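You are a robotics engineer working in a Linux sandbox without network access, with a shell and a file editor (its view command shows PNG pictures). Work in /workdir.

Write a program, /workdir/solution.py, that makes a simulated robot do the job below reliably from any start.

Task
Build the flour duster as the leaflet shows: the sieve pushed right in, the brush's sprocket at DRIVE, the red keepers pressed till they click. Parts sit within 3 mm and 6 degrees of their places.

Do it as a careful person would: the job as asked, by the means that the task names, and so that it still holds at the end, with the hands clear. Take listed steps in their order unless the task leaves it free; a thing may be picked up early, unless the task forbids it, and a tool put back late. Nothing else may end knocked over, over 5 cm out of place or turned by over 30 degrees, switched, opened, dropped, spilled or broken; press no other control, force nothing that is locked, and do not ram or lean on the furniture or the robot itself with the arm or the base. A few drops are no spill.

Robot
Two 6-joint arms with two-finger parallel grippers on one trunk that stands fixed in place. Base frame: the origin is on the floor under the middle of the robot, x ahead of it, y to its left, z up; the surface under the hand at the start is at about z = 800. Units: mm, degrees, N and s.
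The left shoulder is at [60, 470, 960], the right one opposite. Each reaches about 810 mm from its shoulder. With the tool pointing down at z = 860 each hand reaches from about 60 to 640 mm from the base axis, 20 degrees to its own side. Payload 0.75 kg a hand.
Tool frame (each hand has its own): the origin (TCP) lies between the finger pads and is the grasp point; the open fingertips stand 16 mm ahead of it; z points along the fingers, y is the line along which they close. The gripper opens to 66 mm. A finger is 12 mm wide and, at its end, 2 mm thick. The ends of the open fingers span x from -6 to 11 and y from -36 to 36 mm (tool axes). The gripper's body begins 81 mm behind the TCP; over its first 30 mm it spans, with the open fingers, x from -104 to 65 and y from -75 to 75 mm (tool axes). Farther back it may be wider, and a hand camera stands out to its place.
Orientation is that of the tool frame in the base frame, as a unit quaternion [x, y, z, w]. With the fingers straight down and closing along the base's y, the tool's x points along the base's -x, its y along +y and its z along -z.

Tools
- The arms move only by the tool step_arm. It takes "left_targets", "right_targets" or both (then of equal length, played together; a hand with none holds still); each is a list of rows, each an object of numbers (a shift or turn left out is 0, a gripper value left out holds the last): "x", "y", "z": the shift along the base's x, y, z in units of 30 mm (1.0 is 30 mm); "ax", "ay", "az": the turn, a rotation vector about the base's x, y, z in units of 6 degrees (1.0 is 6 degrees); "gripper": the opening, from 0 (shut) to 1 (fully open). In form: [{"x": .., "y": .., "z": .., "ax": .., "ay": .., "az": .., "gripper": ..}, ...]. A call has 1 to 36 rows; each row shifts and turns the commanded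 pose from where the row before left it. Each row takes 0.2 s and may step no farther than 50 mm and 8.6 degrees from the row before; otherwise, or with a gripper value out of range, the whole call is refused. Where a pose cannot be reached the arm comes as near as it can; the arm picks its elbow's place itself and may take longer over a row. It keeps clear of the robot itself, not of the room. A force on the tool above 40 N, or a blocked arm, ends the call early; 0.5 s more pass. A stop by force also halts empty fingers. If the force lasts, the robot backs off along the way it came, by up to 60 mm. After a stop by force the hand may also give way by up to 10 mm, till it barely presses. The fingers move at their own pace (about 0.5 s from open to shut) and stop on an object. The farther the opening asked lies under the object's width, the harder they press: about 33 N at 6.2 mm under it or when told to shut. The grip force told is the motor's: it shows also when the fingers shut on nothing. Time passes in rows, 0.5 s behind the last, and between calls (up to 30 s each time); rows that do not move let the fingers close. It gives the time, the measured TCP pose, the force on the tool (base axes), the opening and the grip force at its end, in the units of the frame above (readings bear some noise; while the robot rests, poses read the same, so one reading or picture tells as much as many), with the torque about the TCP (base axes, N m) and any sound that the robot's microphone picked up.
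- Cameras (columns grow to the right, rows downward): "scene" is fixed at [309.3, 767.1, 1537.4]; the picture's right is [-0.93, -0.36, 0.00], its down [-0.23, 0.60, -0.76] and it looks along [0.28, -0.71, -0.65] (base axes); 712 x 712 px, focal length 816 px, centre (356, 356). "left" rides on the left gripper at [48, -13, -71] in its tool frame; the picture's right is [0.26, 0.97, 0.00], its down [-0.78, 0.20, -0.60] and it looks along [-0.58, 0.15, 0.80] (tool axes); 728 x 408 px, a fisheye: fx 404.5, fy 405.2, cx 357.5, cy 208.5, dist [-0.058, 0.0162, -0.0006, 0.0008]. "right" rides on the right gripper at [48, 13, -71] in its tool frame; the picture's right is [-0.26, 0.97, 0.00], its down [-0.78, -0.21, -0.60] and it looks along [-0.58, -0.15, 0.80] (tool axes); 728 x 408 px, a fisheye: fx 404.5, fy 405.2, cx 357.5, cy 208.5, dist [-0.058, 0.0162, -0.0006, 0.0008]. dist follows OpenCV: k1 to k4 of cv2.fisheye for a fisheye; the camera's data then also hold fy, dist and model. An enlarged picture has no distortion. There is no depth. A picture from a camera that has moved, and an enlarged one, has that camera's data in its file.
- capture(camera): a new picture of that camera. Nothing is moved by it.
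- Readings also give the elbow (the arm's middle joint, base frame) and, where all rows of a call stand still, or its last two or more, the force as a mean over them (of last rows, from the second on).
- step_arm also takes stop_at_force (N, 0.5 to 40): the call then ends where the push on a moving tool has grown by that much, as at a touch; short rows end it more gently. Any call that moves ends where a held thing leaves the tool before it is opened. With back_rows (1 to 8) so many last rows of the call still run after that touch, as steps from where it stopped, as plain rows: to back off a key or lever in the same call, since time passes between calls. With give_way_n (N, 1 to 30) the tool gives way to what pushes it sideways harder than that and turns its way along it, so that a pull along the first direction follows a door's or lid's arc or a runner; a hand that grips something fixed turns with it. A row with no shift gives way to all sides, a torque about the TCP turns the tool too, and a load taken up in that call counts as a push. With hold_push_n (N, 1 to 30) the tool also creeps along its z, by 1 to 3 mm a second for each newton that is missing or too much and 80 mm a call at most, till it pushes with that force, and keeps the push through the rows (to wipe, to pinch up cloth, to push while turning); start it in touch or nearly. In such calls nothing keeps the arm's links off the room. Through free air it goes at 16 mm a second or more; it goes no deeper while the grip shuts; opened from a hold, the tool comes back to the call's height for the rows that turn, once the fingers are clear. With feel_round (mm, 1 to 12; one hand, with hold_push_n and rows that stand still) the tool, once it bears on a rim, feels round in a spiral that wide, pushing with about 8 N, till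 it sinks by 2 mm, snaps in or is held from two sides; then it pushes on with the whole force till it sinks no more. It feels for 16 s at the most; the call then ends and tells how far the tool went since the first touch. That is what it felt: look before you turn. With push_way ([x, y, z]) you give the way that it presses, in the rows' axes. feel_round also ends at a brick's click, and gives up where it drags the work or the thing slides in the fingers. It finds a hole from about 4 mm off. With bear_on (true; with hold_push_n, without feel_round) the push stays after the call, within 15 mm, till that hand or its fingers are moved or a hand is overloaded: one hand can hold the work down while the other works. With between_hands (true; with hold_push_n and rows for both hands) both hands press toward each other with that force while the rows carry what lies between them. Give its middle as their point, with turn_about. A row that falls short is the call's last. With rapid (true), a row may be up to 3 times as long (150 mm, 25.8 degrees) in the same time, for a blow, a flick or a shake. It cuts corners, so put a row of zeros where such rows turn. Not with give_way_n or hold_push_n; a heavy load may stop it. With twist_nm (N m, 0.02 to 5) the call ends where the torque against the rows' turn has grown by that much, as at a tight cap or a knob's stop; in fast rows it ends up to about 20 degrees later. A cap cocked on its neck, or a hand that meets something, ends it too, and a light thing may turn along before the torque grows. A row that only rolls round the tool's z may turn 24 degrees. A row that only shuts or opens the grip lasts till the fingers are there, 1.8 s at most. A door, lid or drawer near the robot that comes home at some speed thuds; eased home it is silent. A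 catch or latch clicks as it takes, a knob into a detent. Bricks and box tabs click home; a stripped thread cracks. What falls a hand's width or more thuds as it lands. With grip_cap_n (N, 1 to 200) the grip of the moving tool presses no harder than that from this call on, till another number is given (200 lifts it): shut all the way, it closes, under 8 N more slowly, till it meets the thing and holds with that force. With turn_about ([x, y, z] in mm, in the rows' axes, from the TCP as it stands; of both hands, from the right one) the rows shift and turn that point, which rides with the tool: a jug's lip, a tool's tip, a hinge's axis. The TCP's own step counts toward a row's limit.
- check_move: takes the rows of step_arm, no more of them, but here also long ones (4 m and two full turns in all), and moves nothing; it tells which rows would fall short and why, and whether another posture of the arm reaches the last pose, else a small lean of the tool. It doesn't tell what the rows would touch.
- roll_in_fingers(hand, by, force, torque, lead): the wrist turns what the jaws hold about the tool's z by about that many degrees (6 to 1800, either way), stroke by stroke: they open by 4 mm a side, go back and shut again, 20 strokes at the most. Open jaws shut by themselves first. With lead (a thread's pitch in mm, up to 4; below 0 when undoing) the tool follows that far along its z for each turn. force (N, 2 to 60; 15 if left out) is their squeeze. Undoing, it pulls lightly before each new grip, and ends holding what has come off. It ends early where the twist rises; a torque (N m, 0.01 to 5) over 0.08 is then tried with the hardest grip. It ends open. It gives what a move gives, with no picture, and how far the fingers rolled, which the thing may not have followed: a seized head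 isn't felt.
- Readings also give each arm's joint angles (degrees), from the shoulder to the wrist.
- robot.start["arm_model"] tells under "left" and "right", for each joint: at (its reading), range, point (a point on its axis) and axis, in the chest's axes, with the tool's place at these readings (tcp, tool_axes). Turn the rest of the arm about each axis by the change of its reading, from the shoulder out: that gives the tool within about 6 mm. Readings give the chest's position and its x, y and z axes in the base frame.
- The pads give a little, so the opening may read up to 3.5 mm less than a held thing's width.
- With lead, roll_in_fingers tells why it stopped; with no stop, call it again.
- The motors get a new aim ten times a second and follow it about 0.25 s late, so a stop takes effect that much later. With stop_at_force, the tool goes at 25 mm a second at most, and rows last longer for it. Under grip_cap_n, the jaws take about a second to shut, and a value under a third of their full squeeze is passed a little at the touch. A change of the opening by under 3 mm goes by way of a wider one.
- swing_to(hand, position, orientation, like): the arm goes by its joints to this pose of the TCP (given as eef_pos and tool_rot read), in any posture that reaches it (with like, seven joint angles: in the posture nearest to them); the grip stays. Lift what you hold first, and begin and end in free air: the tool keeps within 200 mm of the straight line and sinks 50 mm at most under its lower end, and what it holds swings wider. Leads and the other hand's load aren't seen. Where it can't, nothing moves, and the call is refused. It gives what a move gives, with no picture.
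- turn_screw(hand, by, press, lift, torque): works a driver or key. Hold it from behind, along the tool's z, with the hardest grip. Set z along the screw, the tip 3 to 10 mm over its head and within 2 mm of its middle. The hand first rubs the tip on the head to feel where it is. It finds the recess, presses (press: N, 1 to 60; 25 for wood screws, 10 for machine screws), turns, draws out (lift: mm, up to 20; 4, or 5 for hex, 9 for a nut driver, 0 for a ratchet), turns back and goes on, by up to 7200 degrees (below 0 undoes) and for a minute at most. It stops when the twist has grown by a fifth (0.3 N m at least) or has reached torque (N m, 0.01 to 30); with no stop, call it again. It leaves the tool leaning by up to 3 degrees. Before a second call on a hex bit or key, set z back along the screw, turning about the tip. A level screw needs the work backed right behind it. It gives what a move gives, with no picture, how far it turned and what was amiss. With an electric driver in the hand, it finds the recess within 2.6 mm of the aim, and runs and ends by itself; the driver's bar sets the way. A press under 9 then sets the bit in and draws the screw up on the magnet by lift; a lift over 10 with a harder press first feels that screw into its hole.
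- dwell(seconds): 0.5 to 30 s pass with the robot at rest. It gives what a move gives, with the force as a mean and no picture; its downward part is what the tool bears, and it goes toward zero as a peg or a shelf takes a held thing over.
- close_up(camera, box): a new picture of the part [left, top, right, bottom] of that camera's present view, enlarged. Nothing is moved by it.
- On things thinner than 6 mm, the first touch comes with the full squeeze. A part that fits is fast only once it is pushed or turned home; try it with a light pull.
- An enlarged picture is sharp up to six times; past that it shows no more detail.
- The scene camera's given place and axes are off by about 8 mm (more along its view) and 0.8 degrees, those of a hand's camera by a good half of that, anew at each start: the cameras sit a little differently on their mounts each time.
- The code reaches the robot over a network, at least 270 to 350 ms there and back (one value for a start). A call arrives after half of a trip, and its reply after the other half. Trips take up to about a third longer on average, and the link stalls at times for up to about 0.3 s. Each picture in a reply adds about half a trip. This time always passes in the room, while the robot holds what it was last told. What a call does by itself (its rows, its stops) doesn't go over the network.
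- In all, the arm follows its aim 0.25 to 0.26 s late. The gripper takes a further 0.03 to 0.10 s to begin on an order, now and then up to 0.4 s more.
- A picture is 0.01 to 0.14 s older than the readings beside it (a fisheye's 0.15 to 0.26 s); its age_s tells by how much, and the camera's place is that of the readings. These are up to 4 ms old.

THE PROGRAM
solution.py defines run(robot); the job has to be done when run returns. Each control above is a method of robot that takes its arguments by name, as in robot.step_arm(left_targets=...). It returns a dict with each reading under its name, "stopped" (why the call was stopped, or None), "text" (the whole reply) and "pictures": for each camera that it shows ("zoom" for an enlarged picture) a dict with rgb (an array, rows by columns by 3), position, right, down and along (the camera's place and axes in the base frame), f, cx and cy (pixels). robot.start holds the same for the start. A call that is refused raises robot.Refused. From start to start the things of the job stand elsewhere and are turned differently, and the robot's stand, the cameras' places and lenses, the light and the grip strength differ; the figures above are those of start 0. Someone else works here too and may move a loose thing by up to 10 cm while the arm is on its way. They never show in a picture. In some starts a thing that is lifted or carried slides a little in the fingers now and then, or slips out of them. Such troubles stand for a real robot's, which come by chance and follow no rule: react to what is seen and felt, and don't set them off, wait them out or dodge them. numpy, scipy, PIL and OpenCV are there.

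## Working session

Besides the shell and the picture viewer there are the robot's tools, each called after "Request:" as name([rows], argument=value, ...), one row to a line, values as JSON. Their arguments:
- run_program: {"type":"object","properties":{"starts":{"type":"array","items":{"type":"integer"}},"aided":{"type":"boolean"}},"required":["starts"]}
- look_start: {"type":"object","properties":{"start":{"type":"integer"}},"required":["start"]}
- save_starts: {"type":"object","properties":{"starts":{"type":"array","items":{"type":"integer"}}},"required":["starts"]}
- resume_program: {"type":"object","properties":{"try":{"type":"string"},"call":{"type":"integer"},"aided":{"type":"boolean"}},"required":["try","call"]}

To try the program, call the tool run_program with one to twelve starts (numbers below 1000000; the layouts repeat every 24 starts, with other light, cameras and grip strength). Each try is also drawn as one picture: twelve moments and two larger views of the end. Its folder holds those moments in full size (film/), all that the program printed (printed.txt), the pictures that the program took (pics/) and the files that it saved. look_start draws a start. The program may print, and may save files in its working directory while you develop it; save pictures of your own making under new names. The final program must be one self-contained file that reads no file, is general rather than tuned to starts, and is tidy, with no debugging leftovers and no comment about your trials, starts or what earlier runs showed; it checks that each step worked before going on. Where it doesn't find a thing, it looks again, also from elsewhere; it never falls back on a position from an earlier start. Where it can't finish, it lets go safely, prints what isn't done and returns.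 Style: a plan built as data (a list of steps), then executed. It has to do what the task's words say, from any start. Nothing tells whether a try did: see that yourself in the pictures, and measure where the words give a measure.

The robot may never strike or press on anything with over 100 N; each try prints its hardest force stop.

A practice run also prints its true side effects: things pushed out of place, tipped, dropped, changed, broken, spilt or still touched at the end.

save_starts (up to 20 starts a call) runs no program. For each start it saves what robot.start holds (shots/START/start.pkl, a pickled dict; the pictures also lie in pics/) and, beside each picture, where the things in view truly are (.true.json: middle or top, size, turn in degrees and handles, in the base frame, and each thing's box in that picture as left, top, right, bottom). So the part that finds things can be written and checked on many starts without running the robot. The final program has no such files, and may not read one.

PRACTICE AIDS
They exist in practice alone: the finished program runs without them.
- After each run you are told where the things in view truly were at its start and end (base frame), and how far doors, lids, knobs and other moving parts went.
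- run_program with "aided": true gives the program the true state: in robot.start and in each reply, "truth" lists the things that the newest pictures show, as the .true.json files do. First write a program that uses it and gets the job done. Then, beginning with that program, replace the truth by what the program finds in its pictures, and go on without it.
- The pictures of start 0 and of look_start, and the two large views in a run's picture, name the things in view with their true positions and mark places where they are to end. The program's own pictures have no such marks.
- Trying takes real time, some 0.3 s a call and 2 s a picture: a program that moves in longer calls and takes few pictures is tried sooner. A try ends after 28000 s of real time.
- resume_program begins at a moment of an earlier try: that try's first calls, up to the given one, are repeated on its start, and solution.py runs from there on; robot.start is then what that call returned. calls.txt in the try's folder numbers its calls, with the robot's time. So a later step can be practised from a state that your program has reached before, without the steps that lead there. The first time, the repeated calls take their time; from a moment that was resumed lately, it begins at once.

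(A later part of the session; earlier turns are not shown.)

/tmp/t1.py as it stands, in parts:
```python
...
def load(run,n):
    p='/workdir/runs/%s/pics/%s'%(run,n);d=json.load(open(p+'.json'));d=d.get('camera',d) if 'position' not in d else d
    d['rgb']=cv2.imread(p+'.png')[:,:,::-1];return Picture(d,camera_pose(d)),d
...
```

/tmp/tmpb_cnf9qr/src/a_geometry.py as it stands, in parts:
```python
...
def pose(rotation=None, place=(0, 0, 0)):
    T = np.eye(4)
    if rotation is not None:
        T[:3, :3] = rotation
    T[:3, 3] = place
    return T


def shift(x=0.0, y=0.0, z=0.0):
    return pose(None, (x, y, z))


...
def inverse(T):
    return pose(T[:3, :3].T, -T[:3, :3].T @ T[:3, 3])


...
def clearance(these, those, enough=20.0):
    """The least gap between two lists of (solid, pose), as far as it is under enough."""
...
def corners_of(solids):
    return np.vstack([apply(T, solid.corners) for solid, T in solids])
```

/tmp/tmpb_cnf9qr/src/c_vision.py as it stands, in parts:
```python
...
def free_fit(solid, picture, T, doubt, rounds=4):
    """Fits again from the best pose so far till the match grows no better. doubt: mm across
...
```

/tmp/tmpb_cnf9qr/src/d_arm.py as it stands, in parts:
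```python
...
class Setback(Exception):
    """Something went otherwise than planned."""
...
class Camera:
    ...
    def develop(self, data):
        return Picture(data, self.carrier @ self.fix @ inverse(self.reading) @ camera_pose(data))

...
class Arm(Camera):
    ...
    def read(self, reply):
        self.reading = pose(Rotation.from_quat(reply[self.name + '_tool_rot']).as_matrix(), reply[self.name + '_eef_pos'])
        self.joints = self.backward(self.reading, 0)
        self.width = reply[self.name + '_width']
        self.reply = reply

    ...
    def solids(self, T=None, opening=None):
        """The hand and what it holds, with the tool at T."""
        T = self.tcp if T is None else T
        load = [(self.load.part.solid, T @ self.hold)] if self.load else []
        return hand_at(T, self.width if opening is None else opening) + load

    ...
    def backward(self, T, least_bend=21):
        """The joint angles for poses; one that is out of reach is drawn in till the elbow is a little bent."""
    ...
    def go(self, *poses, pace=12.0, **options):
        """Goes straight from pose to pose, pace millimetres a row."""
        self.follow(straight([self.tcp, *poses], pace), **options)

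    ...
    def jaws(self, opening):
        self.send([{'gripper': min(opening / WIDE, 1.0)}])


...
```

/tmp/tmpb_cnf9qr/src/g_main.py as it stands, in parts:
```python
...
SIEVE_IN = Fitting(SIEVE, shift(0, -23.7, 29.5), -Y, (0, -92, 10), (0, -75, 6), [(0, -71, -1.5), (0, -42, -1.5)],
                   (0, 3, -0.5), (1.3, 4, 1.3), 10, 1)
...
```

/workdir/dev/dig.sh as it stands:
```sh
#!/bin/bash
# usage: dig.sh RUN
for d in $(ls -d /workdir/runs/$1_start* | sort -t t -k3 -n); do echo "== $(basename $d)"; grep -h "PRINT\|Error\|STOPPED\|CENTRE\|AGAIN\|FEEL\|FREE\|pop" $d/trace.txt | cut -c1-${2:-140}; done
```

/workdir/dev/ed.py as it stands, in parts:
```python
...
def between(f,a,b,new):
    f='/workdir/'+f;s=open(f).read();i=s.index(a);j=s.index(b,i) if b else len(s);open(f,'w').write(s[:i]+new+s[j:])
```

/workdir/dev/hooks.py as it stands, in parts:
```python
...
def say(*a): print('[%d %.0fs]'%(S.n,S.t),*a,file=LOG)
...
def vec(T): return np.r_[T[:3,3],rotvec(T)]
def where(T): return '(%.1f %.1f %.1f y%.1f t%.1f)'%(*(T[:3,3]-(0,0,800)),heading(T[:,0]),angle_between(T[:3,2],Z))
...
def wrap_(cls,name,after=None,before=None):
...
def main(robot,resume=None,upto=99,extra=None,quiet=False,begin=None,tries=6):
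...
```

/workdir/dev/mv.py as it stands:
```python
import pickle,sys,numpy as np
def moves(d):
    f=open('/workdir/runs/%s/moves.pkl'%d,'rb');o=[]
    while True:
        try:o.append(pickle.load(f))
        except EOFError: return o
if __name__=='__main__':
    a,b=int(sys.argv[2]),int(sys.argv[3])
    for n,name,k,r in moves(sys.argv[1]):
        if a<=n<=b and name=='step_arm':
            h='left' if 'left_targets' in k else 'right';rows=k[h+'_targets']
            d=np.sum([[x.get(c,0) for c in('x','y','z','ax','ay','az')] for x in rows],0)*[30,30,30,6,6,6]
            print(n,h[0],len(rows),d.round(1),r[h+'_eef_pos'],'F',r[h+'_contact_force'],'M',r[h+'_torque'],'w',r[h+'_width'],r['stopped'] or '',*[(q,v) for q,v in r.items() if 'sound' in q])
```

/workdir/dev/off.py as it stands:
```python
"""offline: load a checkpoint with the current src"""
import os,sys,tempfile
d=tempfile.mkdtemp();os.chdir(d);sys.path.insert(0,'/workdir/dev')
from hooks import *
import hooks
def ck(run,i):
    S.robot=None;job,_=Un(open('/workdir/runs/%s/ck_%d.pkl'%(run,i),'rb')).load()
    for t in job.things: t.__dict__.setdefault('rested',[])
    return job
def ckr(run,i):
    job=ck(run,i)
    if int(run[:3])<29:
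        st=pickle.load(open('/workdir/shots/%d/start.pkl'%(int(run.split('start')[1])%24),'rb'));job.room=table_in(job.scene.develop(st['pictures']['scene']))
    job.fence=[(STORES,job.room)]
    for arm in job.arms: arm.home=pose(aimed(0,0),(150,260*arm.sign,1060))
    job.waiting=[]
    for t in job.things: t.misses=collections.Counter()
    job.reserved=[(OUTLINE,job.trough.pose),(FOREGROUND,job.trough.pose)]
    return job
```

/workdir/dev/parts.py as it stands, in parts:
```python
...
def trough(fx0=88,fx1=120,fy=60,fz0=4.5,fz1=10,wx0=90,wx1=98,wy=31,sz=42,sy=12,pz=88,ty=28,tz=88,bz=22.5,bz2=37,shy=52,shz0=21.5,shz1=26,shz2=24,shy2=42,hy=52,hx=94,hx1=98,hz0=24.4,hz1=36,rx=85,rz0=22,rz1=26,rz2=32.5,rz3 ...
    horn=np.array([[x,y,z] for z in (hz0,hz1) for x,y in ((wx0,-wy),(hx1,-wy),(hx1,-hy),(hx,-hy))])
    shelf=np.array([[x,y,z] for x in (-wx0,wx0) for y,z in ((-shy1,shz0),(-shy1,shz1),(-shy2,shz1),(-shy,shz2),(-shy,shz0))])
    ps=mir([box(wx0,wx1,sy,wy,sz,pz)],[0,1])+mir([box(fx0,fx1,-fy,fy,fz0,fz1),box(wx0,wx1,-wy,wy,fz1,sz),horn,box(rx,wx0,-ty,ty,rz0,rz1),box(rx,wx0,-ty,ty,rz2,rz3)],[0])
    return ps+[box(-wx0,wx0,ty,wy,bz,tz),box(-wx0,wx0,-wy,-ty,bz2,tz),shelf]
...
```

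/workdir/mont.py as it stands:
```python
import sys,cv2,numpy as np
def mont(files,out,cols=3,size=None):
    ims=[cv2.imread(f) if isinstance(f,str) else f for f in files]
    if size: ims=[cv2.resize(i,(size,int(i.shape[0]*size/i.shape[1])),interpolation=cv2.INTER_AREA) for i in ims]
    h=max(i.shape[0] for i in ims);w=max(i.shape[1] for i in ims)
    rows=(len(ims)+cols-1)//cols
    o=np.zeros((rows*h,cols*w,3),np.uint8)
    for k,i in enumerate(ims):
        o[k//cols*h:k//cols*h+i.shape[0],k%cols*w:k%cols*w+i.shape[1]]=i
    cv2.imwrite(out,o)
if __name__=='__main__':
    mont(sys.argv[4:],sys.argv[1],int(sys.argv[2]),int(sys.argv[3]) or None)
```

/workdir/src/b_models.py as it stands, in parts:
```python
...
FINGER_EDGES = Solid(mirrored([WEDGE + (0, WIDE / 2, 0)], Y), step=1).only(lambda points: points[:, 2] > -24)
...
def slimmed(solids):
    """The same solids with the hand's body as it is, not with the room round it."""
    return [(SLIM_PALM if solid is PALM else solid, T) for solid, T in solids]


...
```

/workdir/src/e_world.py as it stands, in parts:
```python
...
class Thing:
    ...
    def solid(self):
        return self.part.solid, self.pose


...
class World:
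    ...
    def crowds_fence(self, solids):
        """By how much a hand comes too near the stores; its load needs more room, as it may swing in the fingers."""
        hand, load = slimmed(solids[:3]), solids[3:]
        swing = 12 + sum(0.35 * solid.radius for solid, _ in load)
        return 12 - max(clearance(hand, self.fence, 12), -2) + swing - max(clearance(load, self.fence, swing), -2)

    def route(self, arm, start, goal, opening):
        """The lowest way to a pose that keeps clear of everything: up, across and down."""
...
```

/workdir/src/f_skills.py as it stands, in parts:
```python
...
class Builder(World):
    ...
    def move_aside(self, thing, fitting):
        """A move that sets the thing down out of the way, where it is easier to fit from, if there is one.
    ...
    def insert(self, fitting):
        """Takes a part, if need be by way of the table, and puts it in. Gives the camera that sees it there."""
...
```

```bash
cd /workdir/dev; cat t30.py; cat > t40.py <<'EOF'
from t30 import *
for run in ('031_start7','031_start23','030_start8','030_start12','030_start7'):
    job=ckr(run,5);print(run);t=[t for t in job.things if t.name=='sieve'][0]
    m=job.move_aside(t,SIEVE_IN);print(where(t.pose),'->',where(m.goal),m.grip.width)
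    arm=m.arm;arm.load=t;arm.hold=inverse(m.grip.pose);t0=time.time()
    p=job.route(arm,shift(z=22)@t.pose@m.grip.pose,shift(z=18)@m.goal@m.grip.pose,3)
    print('%.1fs'%(time.time()-t0),[(int(corners_of(arm.solids(T,3))[:,2].min()-800),int(arm.backward(T)[2]),int(clearance(arm.solids(T,3)[3:],job.fence,60))) for T in p])
EOF
python t40.py
```

```text
from off import *
import time
def tryit(job,t,i):
    f=job.fitting_of(t);t0=time.time()
    m=job.move_in(t,f) if i>4 else None
    mv=job.move_aside(t,f)
    if mv:
        arm,g,place=mv
        print(' ',t.name,where(t.pose),'direct' if m else '',arm.name,g.width,apply(g.pose,PAD).round(),'q',arm.backward(t.pose@g.pose).round(),'->',where(place),'%.1fs'%(time.time()-t0))
    else:
        try:
            hand,near=job.blockers(t);print(' ',t.name,where(t.pose),'blocked by',[o.name for o in near],'%.1fs'%(time.time()-t0))
            if job.trough in near: st=job.stands_clear_of(hand+[t.solid]);print(st,len(job.haul_path(st)),'%.1fs'%(time.time()-t0))
        except Setback as e: print(' ',t.name,where(t.pose),e)
if __name__=='__main__':
  for run,i,name in (('025_start0',5,'sieve'),('025_start22',5,'sieve'),('025_start15',4,'keeper'),('025_start5',7,'bearing'),('028_start6',12,'lid'),('028_start16',12,'lid'),('028_start10',6,'bearing'),('028_start8',8,'brush')):
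    job=ckr(run,i);print(run)
    if i==4: job.reserved=[(OUTLINE,job.work),(FOREGROUND,job.work)]
    ts=[t for t in job.things if t.name==name and t.seat is None]
    if run=='028_start10': max(ts,key=lambda t:t.pose[1,3]).pose=flat(653.1,32.5,801,-1.1)
    if run=='028_start8': ts[0].pose=flat(759.3,-118.9,821,104.3)
    for t in ts: tryit(job,t,i)
  job=ckr('028_start4',2);job.fence=[];job.put(job.trough,flat(706,-101,800,-105))
  for arm in job.arms:
    v=[T for _,T in job.viewpoints(job.trough,[arm],turn_by=75) if arm.strain(T)<5];print(len(v),[round(norm(T[:3,3]-job.trough.middle)) for T in v[:36]])
031_start7
(745.2 253.9 8.6 y20.2 t0.7) -> (334.9 385.0 -0.5 y-90.0 t0.0) 3
0.4s [(53, 45, 60), (76, 46, 60), (99, 47, 60), (123, 47, 60), (146, 46, 60), (169, 45, 60), (169, 45, 60), (169, 45, 60), (170, 45, 60), (170, 45, 60), (169, 45, 60), (169, 45, 60), (169, 45, 55), (169, 45, 47), (170, 45, 36), (169, 45, 30), (169, 45, 26), (170, 45, 24), (169, 45, 24), (169, 48, 28), (170, 53, 37), (170, 59, 48), (169, 65, 60), (170, 71, 60), (169, 77, 60), (170, 82, 60), (170, 88, 60), (170, 94, 60), (170, 100, 60), (170, 105, 60), (170, 111, 60), (170, 116, 60), (170, 121, 60), (170, 121, 60), (151, 123, 60), (132, 125, 60), (113, 127, 60), (94, 129, 60), (75, 130, 60), (56, 132, 60), (37, 133, 60), (18, 133, 60)]
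031_start23
(738.0 411.8 14.7 y-169.0 t8.4) -> (370.0 490.0 -0.5 y-75.0 t0.0) 3
0.3s [(53, 63, 60), (76, 61, 60), (99, 58, 60), (123, 54, 60), (146, 50, 60), (169, 45, 60), (170, 45, 60), (169, 47, 60), (170, 49, 60), (170, 52, 60), (170, 54, 60), (169, 57, 60), (170, 60, 60), (169, 64, 45), (170, 68, 49), (170, 72, 48), (169, 76, 50), (169, 80, 60), (169, 84, 60), (169, 88, 60), (170, 93, 60), (169, 97, 60), (170, 102, 60), (170, 102, 60), (151, 104, 60), (132, 107, 60), (113, 109, 60), (94, 111, 60), (75, 112, 60), (56, 114, 60), (37, 115, 60), (18, 116, 60)]
030_start8
(723.2 355.1 8.4 y15.5 t0.8) -> (370.0 315.0 -0.5 y-105.0 t0.0) 3
0.2s [(45, 59, 60), (61, 58, 60), (61, 58, 60), (62, 60, 60), (61, 62, 60), (62, 64, 60), (61, 67, 60), (61, 69, 60), (61, 71, 60), (62, 74, 60), (62, 77, 60), (61, 79, 60), (62, 82, 60), (62, 85, 60), (62, 88, 60), (61, 91, 60), (62, 94, 60), (61, 98, 60), (62, 101, 60), (61, 105, 60), (61, 108, 60), (62, 112, 60), (61, 115, 60), (62, 118, 60), (62, 118, 60), (47, 119, 60), (32, 120, 60), (18, 121, 60)]
030_start12
(684.2 202.4 8.2 y176.9 t0.6) -> (404.9 385.0 -0.5 y-90.0 t0.0) 3
0.1s [(45, 62, 60), (61, 61, 60), (62, 61, 60), (61, 63, 60), (62, 66, 60), (61, 68, 60), (62, 70, 60), (62, 73, 60), (62, 76, 60), (62, 79, 60), (62, 82, 60), (62, 85, 60), (61, 88, 60), (61, 91, 60), (62, 95, 60), (62, 98, 60), (61, 102, 60), (61, 102, 60), (47, 103, 60), (32, 103, 60), (18, 104, 60)]
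030_start7
(745.0 254.6 8.5 y20.3 t0.7) -> (334.9 385.0 -0.5 y-90.0 t0.0) 3
0.6s [(53, 45, 60), (76, 46, 60), (99, 47, 60), (123, 47, 60), (146, 46, 60), (169, 45, 60), (169, 45, 60), (169, 45, 60), (170, 45, 60), (170, 45, 60), (169, 45, 60), (170, 45, 60), (170, 45, 55), (169, 45, 48), (169, 45, 36), (170, 45, 29), (169, 45, 25), (170, 45, 23), (170, 45, 22), (170, 48, 27), (170, 54, 35), (170, 59, 46), (170, 65, 59), (170, 71, 60), (170, 77, 60), (170, 82, 60), (169, 88, 60), (169, 94, 60), (170, 100, 60), (169, 105, 60), (170, 111, 60), (170, 116, 60), (170, 121, 60), (170, 121, 60), (151, 123, 60), (132, 125, 60), (113, 127, 60), (94, 129, 60), (75, 130, 60), (56, 132, 60), (37, 133, 60), (18, 133, 60)]
```

```bash
cd /workdir; cat > /tmp/e1.py <<'EOF'
import sys; sys.path.insert(0,'/workdir/dev')
from ed import *
between('src/e_world.py','    def crowds_fence(','    def route(','''    def crowds_fence(self, solids):
        """By how much a hand comes too near the stores. Its load may droop in the fingers."""
        drooped = [(solid, shift(z=-0.4 * solid.radius) @ T) for solid, T in solids[3:]]
        return 15 - max(clearance(slimmed(solids) + drooped, self.fence, 15), -2)

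''')
EOF
python /tmp/e1.py; cd dev; python t40.py | cut -c1-420
```

```text
031_start7
(745.2 253.9 8.6 y20.2 t0.7) -> (334.9 385.0 -0.5 y-90.0 t0.0) 3
0.4s [(50, 44, 60), (71, 45, 60), (92, 45, 60), (113, 45, 60), (134, 45, 60), (134, 45, 60), (135, 45, 60), (135, 45, 60), (135, 45, 60), (134, 45, 60), (135, 45, 60), (135, 45, 59), (134, 45, 51), (135, 45, 38), (134, 45, 28), (134, 45, 22), (134, 49, 20), (134, 54, 23), (135, 58, 28), (135, 63, 37), (135, 68, 48), (135, 73, 60), (135, 78, 60), (134, 83, 60), (135, 89, 60), (134, 94, 60), (135, 99, 60), (135, 105, 6
031_start23
(738.0 411.8 14.7 y-169.0 t8.4) -> (370.0 490.0 -0.5 y-75.0 t0.0) 3
0.2s [(50, 63, 60), (71, 61, 60), (92, 59, 60), (113, 56, 60), (134, 52, 60), (134, 52, 60), (134, 55, 60), (135, 57, 60), (134, 59, 60), (135, 62, 60), (134, 64, 60), (135, 67, 60), (134, 71, 45), (135, 74, 48), (135, 78, 48), (135, 81, 50), (134, 85, 57), (135, 89, 58), (134, 94, 60), (135, 98, 60), (135, 102, 60), (134, 106, 60), (134, 106, 60), (115, 108, 60), (95, 110, 60), (76, 112, 60), (56, 113, 60), (37, 115
030_start8
(723.2 355.1 8.4 y15.5 t0.8) -> (370.0 315.0 -0.5 y-105.0 t0.0) 3
0.1s [(45, 59, 60), (61, 58, 60), (61, 58, 60), (62, 60, 60), (61, 62, 60), (62, 64, 60), (61, 67, 60), (61, 69, 60), (61, 71, 60), (62, 74, 60), (62, 77, 60), (61, 79, 60), (62, 82, 60), (62, 85, 60), (62, 88, 60), (61, 91, 60), (62, 94, 60), (61, 98, 60), (62, 101, 60), (61, 105, 60), (61, 108, 60), (62, 112, 60), (61, 115, 60), (62, 118, 60), (62, 118, 60), (47, 119, 60), (32, 120, 60), (18, 121, 60)]
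030_start12
(684.2 202.4 8.2 y176.9 t0.6) -> (404.9 385.0 -0.5 y-90.0 t0.0) 3
0.1s [(45, 62, 60), (61, 61, 60), (62, 61, 60), (61, 63, 60), (62, 66, 60), (61, 68, 60), (62, 70, 60), (62, 73, 60), (62, 76, 60), (62, 79, 60), (62, 82, 60), (62, 85, 60), (61, 88, 60), (61, 91, 60), (62, 95, 60), (62, 98, 60), (61, 102, 60), (61, 102, 60), (47, 103, 60), (32, 103, 60), (18, 104, 60)]
030_start7
(745.0 254.6 8.5 y20.3 t0.7) -> (334.9 385.0 -0.5 y-90.0 t0.0) 3
0.5s [(50, 44, 60), (71, 45, 60), (92, 46, 60), (113, 45, 60), (134, 45, 60), (134, 45, 60), (134, 45, 60), (135, 45, 60), (134, 45, 60), (134, 45, 60), (134, 45, 60), (135, 45, 60), (134, 45, 50), (134, 45, 39), (135, 45, 28), (134, 45, 21), (135, 50, 19), (135, 54, 21), (135, 58, 27), (135, 63, 35), (135, 68, 46), (134, 73, 59), (135, 78, 60), (135, 83, 60), (135, 89, 60), (134, 94, 60), (135, 100, 60), (134, 105, 
```

```bash
cd /workdir; cat >> dev/hooks.py <<'EOF'
def forced_drops(table):
    """dev: let go of a part at its hover pose, once, to practise the recovery"""
    start=int(os.getcwd().split('start')[-1]);todo=[table[start]] if start in table else []
    def after(r,job,arm,f,tw):
        if todo and arm.load.name==todo[0][0]:
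            say('FORCED DROP',todo[0]);off=todo.pop()[1]
            if any(off): arm.go(shift(*job.trough.pose[:3,:3]@off)@arm.tcp)
            arm.jaws(arm.width+14);arm.go(shift(z=25)@arm.tcp);arm.jaws(0);arm.go(shift(z=-25)@arm.tcp);raise Setback('forced drop')
    return lambda job: wrap_(Builder,'line_up',after)
EOF
cat > solution.py <<'EOT'
import sys
sys.path.insert(0,'/workdir/dev')
import hooks
def run(robot): hooks.main(robot,quiet=True,begin=hooks.forced_drops({25:('brush',(0,0,0)),26:('brush',(4,5,0)),27:('lid',(0,0,0)),28:('lid',(5,6,0)),29:('bearing',(0,0,0)),30:('keeper',(0,0,0))}))
EOT
```

```text
(no output)
```

Request:
run_program(starts=[24,25,26,27,28,29,30,55,32,33,34,35], aided=true)

```text
start 24: the program ran to its end; ended at 658 s after 275 calls; force stops 0; side effects: none; picture: runs/033_start24/film.png
truly, at the start (base frame, mm): flour duster trough middle [600.0, -22.0, 844.0], turned 129.0 degrees; sieve drawer middle [743.0, 353.0, 821.0], turned -129.0 degrees; shaft bearing middle [356.0, 220.0, 809.0], turned -60.0 degrees; shaft bearing middle [493.0, 164.0, 813.0], turned 103.0 degrees; brush roller middle [521.0, -344.0, 833.0], turned -85.0 degrees; duster lid middle [636.0, -304.0, 824.0], turned -110.0 degrees; bearing keeper middle [511.0, 382.0, 821.0], turned 141.0 degrees; bearing keeper middle [428.0, 252.0, 813.0], turned -37.0 degrees; green fittings board middle [595.0, -334.0, 818.0], turned -85.0 degrees
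truly, at the end (base frame, mm): flour duster trough middle [381.0, 50.0, 844.0], turned -147.0 degrees; sieve drawer middle [369.0, 71.0, 837.0], turned -147.0 degrees; shaft bearing middle [460.0, 102.0, 851.0], turned -147.0 degrees; shaft bearing middle [302.0, -1.0, 851.0], turned -147.0 degrees; brush roller middle [379.0, 49.0, 856.0], turned -147.0 degrees; duster lid middle [382.0, 51.0, 896.0], turned -147.0 degrees; bearing keeper middle [460.0, 101.0, 874.0], turned 33.0 degrees; bearing keeper middle [302.0, 0.0, 874.0], turned -147.0 degrees
truly, parts that move: dial turns from 0 (shut) to 355 (open) degrees: 0 at the start, 0 to 0 on the way, 0 at the end

start 25: the program ran to its end; ended at 682 s after 281 calls; force stops 0; side effects: none; picture: runs/033_start25/film.png
truly, at the start (base frame, mm): flour duster trough middle [617.0, 7.0, 844.0], turned 176.0 degrees; sieve drawer middle [711.0, 320.0, 824.0], turned -90.0 degrees; shaft bearing middle [462.0, 277.0, 809.0], turned 163.0 degrees; shaft bearing middle [540.0, 241.0, 817.0], turned 155.0 degrees; brush roller middle [530.0, -245.0, 833.0], turned -101.0 degrees; duster lid middle [666.0, -322.0, 824.0], turned -72.0 degrees; bearing keeper middle [566.0, 343.0, 821.0], turned 77.0 degrees; bearing keeper middle [542.0, 144.0, 813.0], turned 69.0 degrees
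truly, at the end (base frame, mm): flour duster trough middle [390.0, 57.0, 844.0], turned -148.0 degrees; sieve drawer middle [378.0, 78.0, 837.0], turned -148.0 degrees; shaft bearing middle [469.0, 107.0, 851.0], turned -148.0 degrees; shaft bearing middle [310.0, 7.0, 851.0], turned -148.0 degrees; brush roller middle [385.0, 55.0, 856.0], turned -148.0 degrees; duster lid middle [389.0, 56.0, 896.0], turned 32.0 degrees; bearing keeper middle [469.0, 107.0, 874.0], turned 33.0 degrees; bearing keeper middle [310.0, 7.0, 874.0], turned 32.0 degrees
truly, parts that move: dial turns from 0 (shut) to 355 (open) degrees: 0 at the start, 0 to 0 on the way, 0 at the end

start 26: the program ran to its end; ended at 940 s after 395 calls; force stops 0; side effects: none; picture: runs/033_start26/film.png
truly, at the start (base frame, mm): flour duster trough middle [531.0, 21.0, 844.0], turned -136.0 degrees; sieve drawer middle [692.0, 308.0, 824.0], turned -78.0 degrees; shaft bearing middle [588.0, 223.0, 817.0], turned 3.0 degrees; shaft bearing middle [379.0, 255.0, 809.0], turned -24.0 degrees; brush roller middle [551.0, -304.0, 833.0], turned -95.0 degrees; duster lid middle [680.0, -311.0, 824.0], turned -95.0 degrees; bearing keeper middle [534.0, 456.0, 819.0], turned 12.0 degrees; bearing keeper middle [584.0, 298.0, 821.0], turned -122.0 degrees
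truly, at the end (base frame, mm): flour duster trough middle [371.0, 54.0, 844.0], turned -146.0 degrees; sieve drawer middle [358.0, 74.0, 837.0], turned -146.0 degrees; shaft bearing middle [293.0, 1.0, 851.0], turned 34.0 degrees; shaft bearing middle [449.0, 106.0, 851.0], turned 34.0 degrees; brush roller middle [368.0, 52.0, 856.0], turned -146.0 degrees; duster lid middle [372.0, 55.0, 896.0], turned 34.0 degrees; bearing keeper middle [449.0, 107.0, 874.0], turned -146.0 degrees; bearing keeper middle [293.0, 1.0, 874.0], turned -146.0 degrees
truly, parts that move: dial turns from 0 (shut) to 355 (open) degrees: 0 at the start, 0 to 0 on the way, 0 at the end

start 27: the program ran to its end; ended at 619 s after 273 calls; force stops 0; side effects: none; picture: runs/033_start27/film.png
truly, at the start (base frame, mm): flour duster trough middle [618.0, 59.0, 844.0], turned 11.0 degrees; sieve drawer middle [703.0, 358.0, 824.0], turned -87.0 degrees; shaft bearing middle [492.0, 250.0, 814.0], turned -52.0 degrees; shaft bearing middle [555.0, 244.0, 817.0], turned -125.0 degrees; brush roller middle [551.0, -259.0, 833.0], turned -91.0 degrees; duster lid middle [677.0, -195.0, 824.0], turned 62.0 degrees; bearing keeper middle [377.0, 341.0, 813.0], turned -11.0 degrees; bearing keeper middle [489.0, 348.0, 819.0], turned -78.0 degrees; green fittings board middle [625.0, -256.0, 818.0], turned -91.0 degrees
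truly, at the end (base frame, mm): flour duster trough middle [376.0, 46.0, 844.0], turned -143.0 degrees; sieve drawer middle [362.0, 65.0, 837.0], turned -143.0 degrees; shaft bearing middle [452.0, 102.0, 851.0], turned 37.0 degrees; shaft bearing middle [301.0, -11.0, 851.0], turned -143.0 degrees; brush roller middle [373.0, 42.0, 856.0], turned -143.0 degrees; duster lid middle [375.0, 43.0, 900.0], turned 37.0 degrees; bearing keeper middle [301.0, -11.0, 874.0], turned 36.0 degrees; bearing keeper middle [451.0, 102.0, 874.0], turned 37.0 degrees
truly, parts that move: dial turns from 0 (shut) to 355 (open) degrees: 0 at the start, 0 to 0 on the way, 0 at the end

start 28: the program ran to its end; ended at 840 s after 358 calls; force stops 0; side effects: none; picture: runs/033_start28/film.png
truly, at the start (base frame, mm): flour duster trough middle [655.0, -67.0, 844.0], turned -104.0 degrees; sieve drawer middle [742.0, 265.0, 824.0], turned -90.0 degrees; shaft bearing middle [567.0, 353.0, 816.0], turned -171.0 degrees; shaft bearing middle [502.0, 199.0, 816.0], turned -65.0 degrees; brush roller middle [512.0, -418.0, 833.0], turned -82.0 degrees; duster lid middle [507.0, -138.0, 816.0], turned -87.0 degrees; bearing keeper middle [428.0, 134.0, 813.0], turned -180.0 degrees; bearing keeper middle [575.0, 161.0, 821.0], turned -171.0 degrees; green fittings board middle [585.0, -403.0, 818.0], turned -82.0 degrees
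truly, at the end (base frame, mm): flour duster trough middle [389.0, 32.0, 844.0], turned -143.0 degrees; sieve drawer middle [374.0, 50.0, 837.0], turned -143.0 degrees; shaft bearing middle [464.0, 88.0, 851.0], turned 37.0 degrees; brush roller middle [386.0, 29.0, 856.0], turned -143.0 degrees; duster lid middle [391.0, 26.0, 901.0], turned -143.0 degrees; bearing keeper middle [464.0, 89.0, 874.0], turned -144.0 degrees; bearing keeper middle [314.0, -25.0, 874.0], turned -143.0 degrees
truly, parts that move: dial turns from 0 (shut) to 355 (open) degrees: 0 at the start, 0 to 0 on the way, 0 at the end

start 29: the program ran to its end; ended at 1612 s after 712 calls; force stops 0; side effects: none; picture: runs/033_start29/film.png
truly, at the start (base frame, mm): flour duster trough middle [523.0, -130.0, 844.0], turned 9.0 degrees; sieve drawer middle [721.0, 310.0, 824.0], turned 91.0 degrees; shaft bearing middle [630.0, 380.0, 817.0], turned -23.0 degrees; shaft bearing middle [626.0, 52.0, 809.0], turned 102.0 degrees; brush roller middle [551.0, -383.0, 833.0], turned -89.0 degrees; duster lid middle [708.0, -438.0, 824.0], turned -116.0 degrees; bearing keeper middle [551.0, 257.0, 821.0], turned -148.0 degrees; bearing keeper middle [651.0, 123.0, 808.0], turned 29.0 degrees; tool box lid middle [570.0, 835.0, 975.0], turned to -0.0 degrees (shut 0.0, open 100.0); steel tool box middle [575.0, 844.0, 885.0], turned -90.0 degrees; dial middle [540.0, 500.0, 848.0], turned to 0.0 degrees (shut 0.0, open 355.0); kitchen timer middle [540.0, 500.0, 817.0], turned -90.0 degrees
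truly, at the end (base frame, mm): flour duster trough middle [388.0, 46.0, 844.0], turned -141.0 degrees; sieve drawer middle [373.0, 64.0, 837.0], turned -141.0 degrees; shaft bearing middle [433.0, 96.0, 841.0], turned 72.0 degrees; shaft bearing middle [460.0, 105.0, 851.0], turned 40.0 degrees; brush roller middle [551.0, -383.0, 833.0], turned -89.0 degrees; duster lid middle [708.0, -438.0, 824.0], turned -116.0 degrees; bearing keeper middle [551.0, 257.0, 821.0], turned -148.0 degrees; bearing keeper middle [651.0, 123.0, 808.0], turned 29.0 degrees
truly, parts that move: tool box lid turns from 0 (shut) to 100 (open) degrees: -0 at the start, -0 to -0 on the way, -0 at the end; dial turns from 0 (shut) to 355 (open) degrees: 0 at the start, 0 to 0 on the way, 0 at the end

start 30: the program ran to its end; ended at 573 s after 263 calls; force stops 0; side effects: none; picture: runs/033_start30/film.png
truly, at the start (base frame, mm): flour duster trough middle [447.0, 46.0, 844.0], turned 177.0 degrees; sieve drawer middle [671.0, 295.0, 817.0], turned -67.0 degrees; shaft bearing middle [599.0, 143.0, 809.0], turned 63.0 degrees; shaft bearing middle [465.0, 487.0, 817.0], turned -27.0 degrees; brush roller middle [529.0, -226.0, 833.0], turned -98.0 degrees; duster lid middle [692.0, -126.0, 824.0], turned 94.0 degrees; bearing keeper middle [489.0, 443.0, 821.0], turned -117.0 degrees; bearing keeper middle [534.0, 367.0, 821.0], turned 39.0 degrees; green fittings board middle [604.0, -233.0, 818.0], turned -98.0 degrees
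truly, at the end (base frame, mm): flour duster trough middle [381.0, 50.0, 844.0], turned -148.0 degrees; sieve drawer middle [368.0, 71.0, 837.0], turned -148.0 degrees; shaft bearing middle [302.0, 0.0, 851.0], turned 33.0 degrees; brush roller middle [378.0, 48.0, 856.0], turned -148.0 degrees; duster lid middle [694.0, -126.0, 824.0], turned 94.0 degrees; bearing keeper middle [453.0, 88.0, 884.0], turned 176.0 degrees; bearing keeper middle [540.0, 174.0, 813.0], turned 62.0 degrees
truly, parts that move: dial turns from 0 (shut) to 355 (open) degrees: 0 at the start, 0 to 0 on the way, 0 at the end

start 55: the program ran to its end; ended at 65 s after 50 calls; force stops 0; side effects: none; picture: runs/033_start55/film.png
truly, at the start (base frame, mm): flour duster trough middle [430.0, -90.0, 844.0], turned 4.0 degrees; sieve drawer middle [742.0, 261.0, 824.0], turned 20.0 degrees; shaft bearing middle [550.0, 178.0, 817.0], turned -12.0 degrees; shaft bearing middle [459.0, 25.0, 809.0], turned 128.0 degrees; brush roller middle [566.0, -364.0, 833.0], turned -90.0 degrees; duster lid middle [437.0, -285.0, 816.0], turned 96.0 degrees; bearing keeper middle [396.0, 135.0, 813.0], turned -32.0 degrees; bearing keeper middle [452.0, 202.0, 813.0], turned -8.0 degrees; green parts board middle [640.0, 220.0, 808.0], turned -90.0 degrees
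truly, at the end (base frame, mm): flour duster trough middle [430.0, -90.0, 844.0], turned 4.0 degrees; sieve drawer middle [742.0, 261.0, 824.0], turned 20.0 degrees; shaft bearing middle [550.0, 178.0, 817.0], turned -12.0 degrees; shaft bearing middle [459.0, 25.0, 809.0], turned 128.0 degrees; brush roller middle [566.0, -364.0, 833.0], turned -90.0 degrees; duster lid middle [437.0, -285.0, 816.0], turned 96.0 degrees; bearing keeper middle [396.0, 135.0, 813.0], turned -32.0 degrees; bearing keeper middle [452.0, 202.0, 813.0], turned -8.0 degrees
truly, parts that move: dial turns from 0 (shut) to 355 (open) degrees: 0 at the start, 0 to 0 on the way, 0 at the end

start 32: the program ran to its end; ended at 576 s after 247 calls; force stops 0; side effects: none; picture: runs/033_start32/film.png
truly, at the start (base frame, mm): flour duster trough middle [604.0, 33.0, 844.0], turned -126.0 degrees; sieve drawer middle [716.0, 361.0, 824.0], turned 16.0 degrees; shaft bearing middle [582.0, 319.0, 817.0], turned 124.0 degrees; shaft bearing middle [569.0, 216.0, 817.0], turned 56.0 degrees; brush roller middle [512.0, -326.0, 833.0], turned -76.0 degrees; duster lid middle [646.0, -377.0, 824.0], turned -97.0 degrees; bearing keeper middle [559.0, 458.0, 821.0], turned -102.0 degrees; bearing keeper middle [533.0, 347.0, 821.0], turned 18.0 degrees; green parts board middle [610.0, 334.0, 808.0], turned -87.0 degrees
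truly, at the end (base frame, mm): flour duster trough middle [376.0, 50.0, 844.0], turned -147.0 degrees; sieve drawer middle [364.0, 71.0, 837.0], turned -147.0 degrees; shaft bearing middle [456.0, 101.0, 851.0], turned 33.0 degrees; shaft bearing middle [297.0, -1.0, 851.0], turned 33.0 degrees; brush roller middle [373.0, 47.0, 856.0], turned -147.0 degrees; duster lid middle [377.0, 51.0, 896.0], turned -147.0 degrees; bearing keeper middle [456.0, 101.0, 874.0], turned -146.0 degrees; bearing keeper middle [297.0, -1.0, 874.0], turned 33.0 degrees
truly, parts that move: dial turns from 0 (shut) to 355 (open) degrees: 0 at the start, 0 to 0 on the way, 0 at the end

start 33: the program ran to its end; ended at 730 s after 312 calls; force stops 0; side effects: none; picture: runs/033_start33/film.png
truly, at the start (base frame, mm): flour duster trough middle [618.0, 75.0, 844.0], turned -78.0 degrees; sieve drawer middle [736.0, 466.0, 820.0], turned 121.0 degrees; shaft bearing middle [581.0, 353.0, 817.0], turned 39.0 degrees; shaft bearing middle [458.0, 184.0, 809.0], turned -180.0 degrees; brush roller middle [568.0, -225.0, 833.0], turned -89.0 degrees; duster lid middle [352.0, -134.0, 816.0], turned -77.0 degrees; bearing keeper middle [357.0, 411.0, 813.0], turned -164.0 degrees; bearing keeper middle [610.0, 410.0, 821.0], turned -24.0 degrees; green parts board middle [640.0, 370.0, 808.0], turned -90.0 degrees
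truly, at the end (base frame, mm): flour duster trough middle [385.0, 52.0, 844.0], turned -146.0 degrees; sieve drawer middle [371.0, 71.0, 837.0], turned -146.0 degrees; shaft bearing middle [463.0, 104.0, 851.0], turned 34.0 degrees; shaft bearing middle [307.0, 0.0, 851.0], turned -146.0 degrees; brush roller middle [382.0, 50.0, 856.0], turned -146.0 degrees; duster lid middle [385.0, 51.0, 896.0], turned -147.0 degrees; bearing keeper middle [463.0, 104.0, 874.0], turned -146.0 degrees; bearing keeper middle [307.0, 0.0, 874.0], turned -146.0 degrees
truly, parts that move: dial turns from 0 (shut) to 355 (open) degrees: 0 at the start, 0 to 0 on the way, 0 at the end

start 34: the program ran to its end; ended at 627 s after 278 calls; force stops 0; side effects: none; picture: runs/033_start34/film.png
truly, at the start (base frame, mm): flour duster trough middle [403.0, 59.0, 844.0], turned 33.0 degrees; sieve drawer middle [441.0, 306.0, 812.0], turned -17.0 degrees; shaft bearing middle [567.0, 21.0, 809.0], turned 175.0 degrees; shaft bearing middle [582.0, 86.0, 809.0], turned 177.0 degrees; brush roller middle [515.0, -231.0, 833.0], turned -82.0 degrees; duster lid middle [650.0, -242.0, 824.0], turned 140.0 degrees; bearing keeper middle [593.0, 343.0, 821.0], turned 96.0 degrees; bearing keeper middle [607.0, 168.0, 813.0], turned 119.0 degrees; green fittings board middle [588.0, -217.0, 818.0], turned -82.0 degrees
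truly, at the end (base frame, mm): flour duster trough middle [377.0, 52.0, 844.0], turned -146.0 degrees; sieve drawer middle [363.0, 72.0, 837.0], turned -146.0 degrees; shaft bearing middle [299.0, 0.0, 851.0], turned -146.0 degrees; shaft bearing middle [456.0, 104.0, 851.0], turned 34.0 degrees; brush roller middle [375.0, 50.0, 856.0], turned -146.0 degrees; duster lid middle [377.0, 52.0, 896.0], turned -146.0 degrees; bearing keeper middle [455.0, 104.0, 874.0], turned 34.0 degrees; bearing keeper middle [299.0, 0.0, 874.0], turned 34.0 degrees
truly, parts that move: dial turns from 0 (shut) to 355 (open) degrees: 0 at the start, 0 to 0 on the way, 0 at the end

start 35: the program ran to its end; ended at 724 s after 317 calls; force stops 0; side effects: none; picture: runs/033_start35/film.png
truly, at the start (base frame, mm): flour duster trough middle [655.0, 9.0, 844.0], turned -89.0 degrees; sieve drawer middle [700.0, 339.0, 824.0], turned -84.0 degrees; shaft bearing middle [492.0, 204.0, 808.0], turned -130.0 degrees; shaft bearing middle [529.0, 114.0, 809.0], turned 122.0 degrees; brush roller middle [533.0, -331.0, 833.0], turned -74.0 degrees; duster lid middle [632.0, -305.0, 824.0], turned -95.0 degrees; bearing keeper middle [514.0, 309.0, 821.0], turned 76.0 degrees; bearing keeper middle [561.0, 213.0, 821.0], turned -52.0 degrees; green fittings board middle [604.0, -307.0, 818.0], turned -74.0 degrees
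truly, at the end (base frame, mm): flour duster trough middle [383.0, 49.0, 844.0], turned -147.0 degrees; sieve drawer middle [371.0, 69.0, 837.0], turned -147.0 degrees; shaft bearing middle [304.0, -3.0, 851.0], turned -147.0 degrees; brush roller middle [379.0, 45.0, 856.0], turned -147.0 degrees; duster lid middle [382.0, 48.0, 896.0], turned -147.0 degrees; bearing keeper middle [462.0, 100.0, 874.0], turned 34.0 degrees; bearing keeper middle [304.0, -2.0, 874.0], turned -147.0 degrees
truly, parts that move: dial turns from 0 (shut) to 355 (open) degrees: 0 at the start, 0 to 0 on the way, 0 at the end
```

```bash
cd /workdir; dev/dig.sh 033 130 | awk '{k=$0; sub(/^\[[^]]*\]/,"",k); if(k!=p) print; p=k}'; cat runs/033_start55/trace.txt | cut -c1-200 | tail -32
```

```text
== 033_start24
[83 218s] PRINT push the sieve in: the sieve has shifted in the fingers
== 033_start25
[75 211s] PRINT seat the bearing opposite DRIVE: the bearing is not where it was
[139 348s] STOPPED stopped in row 9 (right hand): the held thing left the tool; the commanded pose is now the measured one
[139 348s] PRINT lay the brush in: the right arm did not get there: stopped in row 9 (right hand): the held thing left the tool; t
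[166 410s] PRINT lay the brush in: forced drop
[240 581s] PRINT put the lid on: the lid has shifted in the fingers
== 033_start26
[19 47s] PRINT measure the arms: the views of the trough disagree
[105 270s] PRINT find the parts: the bearing is nowhere to be seen
[282 667s] PRINT lay the brush in: forced drop
[299 717s] CENTRE BRUSH
== 033_start27
[105 256s] PRINT seat the bearing opposite DRIVE: the bearing has shifted in the fingers
[267 604s] PRINT put the lid on: forced drop
== 033_start28
[117 280s] STOPPED stopped in row 8 (left hand): the held thing left the tool; the commanded pose is now the measured one
[117 280s] PRINT push the sieve in: the left arm did not get there: stopped in row 8 (left hand): the held thing left the tool; th
[135 316s] STOPPED stopped in row 10 (left hand): the held thing left the tool; the commanded pose is now the measured one
[135 316s] PRINT push the sieve in: the left arm did not get there: stopped in row 10 (left hand): the held thing left the tool; t
[326 762s] STOPPED stopped in row 8 (right hand): the held thing left the tool; the commanded pose is now the measured one
[326 762s] PRINT put the lid on: the right arm did not get there: stopped in row 8 (right hand): the held thing left the tool; the
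[352 826s] PRINT put the lid on: forced drop
== 033_start29
[124 304s] PRINT seat the bearing opposite DRIVE: forced drop
[179 420s] PRINT seat the bearing opposite DRIVE: the bearing is nowhere to be seen
[430 981s] PRINT seat the bearing at DRIVE: the bearing cannot be made out
[486 1106s] PRINT seat the bearing at DRIVE: the bearing is nowhere to be seen
[711 1607s] PRINT Not done: seat the bearing at DRIVE
== 033_start30
[176 419s] PRINT click in the keeper opposite DRIVE: forced drop
[194 450s] PRINT click in the keeper opposite DRIVE: the trough is not where it was
[255 558s] PRINT Not done: click in the keeper opposite DRIVE
== 033_start32
== 033_start33
[194 452s] PRINT lay the brush in: the brush has shifted in the fingers
== 033_start34
== 033_start35
[41 119s] PRINT bring the trough within reach: the bearing is not where it was
== 033_start55
[6 8s] PRINT align the left camera: the left fingers cannot be made out
[48 60s] PRINT Not done: align the left camera
[0 0s] == step 0 align the left camera
[6 8s] PRINT align the left camera: the left fingers cannot be made out
[14 18s] PRINT align the left camera: the left fingers cannot be made out
[22 28s] PRINT align the left camera: the left fingers cannot be made out
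[30 37s] PRINT align the left camera: the left fingers cannot be made out
[38 47s] PRINT align the left camera: the left fingers cannot be made out
[46 57s] PRINT align the left camera: the left fingers cannot be made out
[48 60s] PRINT Not done: align the left camera
[50 64s] cpu 9
```

```bash
cd /workdir; ls runs/033_start55/pics | grep png | head -8; python mont.py v/a.png 3 500 $(ls runs/033_start55/pics/*_left.png runs/033_start55/pics/*_zoom.png | head -4) runs/033_start24/pics/00[1-3]_{left,zoom}.png 2>&1 | tail -1; for s in 27 28; do grep -A22 "FORCED" runs/033_start$s/trace.txt | grep -v "ray" | cut -c1-150; done
```

```text
000_left.png
000_right.png
000_scene.png
002_left.png
005_left.png
007_left.png
012_left.png
014_left.png
AttributeError: 'NoneType' object has no attribute 'shape'
[263 596s] FORCED DROP ('lid', (0, 0, 0))
[267 604s] PRINT put the lid on: forced drop
[272 615s] spot trough right 2.26 (383.0 45.2 -0.3 y-143.5 t0.4) err [ 7.1 -1.1 -0.3] y-0 tilt 0 0.7s
[272 615s] == step 13 take the hands away
[273 619s] == step 14 end
[273 619s] cpu 126
[347 816s] FORCED DROP ('lid', (5, 6, 0))
[352 826s] PRINT put the lid on: forced drop
[357 836s] spot trough left 1.83 (391.5 28.4 2.0 y-144.0 t0.5) err [ 2.7 -3.3  2. ] y-1 tilt 0 0.9s
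[357 836s] == step 13 take the hands away
[358 840s] == step 14 end
[358 840s] cpu 157ls: cannot access 'runs/033_start55/pics/*_zoom.png': No such file or directory
```

```bash
cd /workdir; python mont.py v/a.png 2 728 runs/033_start55/pics/00{2,5,7}_left.png runs/033_start24/pics/002_left.png; python - <<'EOF'
import sys,json; sys.path.insert(0,'/workdir/dev')
from off import *
from mv import moves
for run in ('033_start55','033_start24'):
    job=ck(run,0);M={n:(name,k,r) for n,name,k,r in moves(run)};arm=job.left
    files=sorted(glob.glob('/workdir/runs/%s/pics/*_left.png'%run))[1:4 if '55' in run else 2]
    for k,f in enumerate(files):
        arm.read(M[1+2*k][2]);d=json.load(open(f[:-3]+'json'));d['rgb']=cv2.imread(f)[:,:,::-1];P=arm.develop(d)
        T,s=free_fit(FINGER_EDGES,P,arm.tcp,(3,3,.3,.3));print(run,f[-12:],'%.2f'%s,vec(inverse(arm.tcp)@T),arm.width)
        T,s=free_fit(FINGER_EDGES,P,arm.tcp,(6,6,1,1),8);print('   %.2f'%s,vec(inverse(arm.tcp)@T))
EOF
```

```text
033_start55 002_left.png 0.24 [-2.5  0.8 -4.5  0.1 -0.2  0.1] 66.2
   0.69 [11.2 -7.8 -2.2  0.4  0.1  0. ]
033_start55 005_left.png 0.24 [-2.9  0.7 -3.2  0.1 -0.1  0.1] 66.2
   0.69 [11.5 -8.3 -2.   0.3  0.   0.2]
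033_start55 007_left.png 0.28 [-7.1  4.2  4.1  0.3 -0.2 -0.2] 66.2
   0.69 [11.2 -8.3 -2.2  0.4  0.1  0.1]
033_start24 002_left.png 0.76 [ 2.7  3.6  0.1 -0.1  0.4  0.4] 66.1
   0.76 [ 2.7  3.6  0.  -0.1  0.5  0.4]
```

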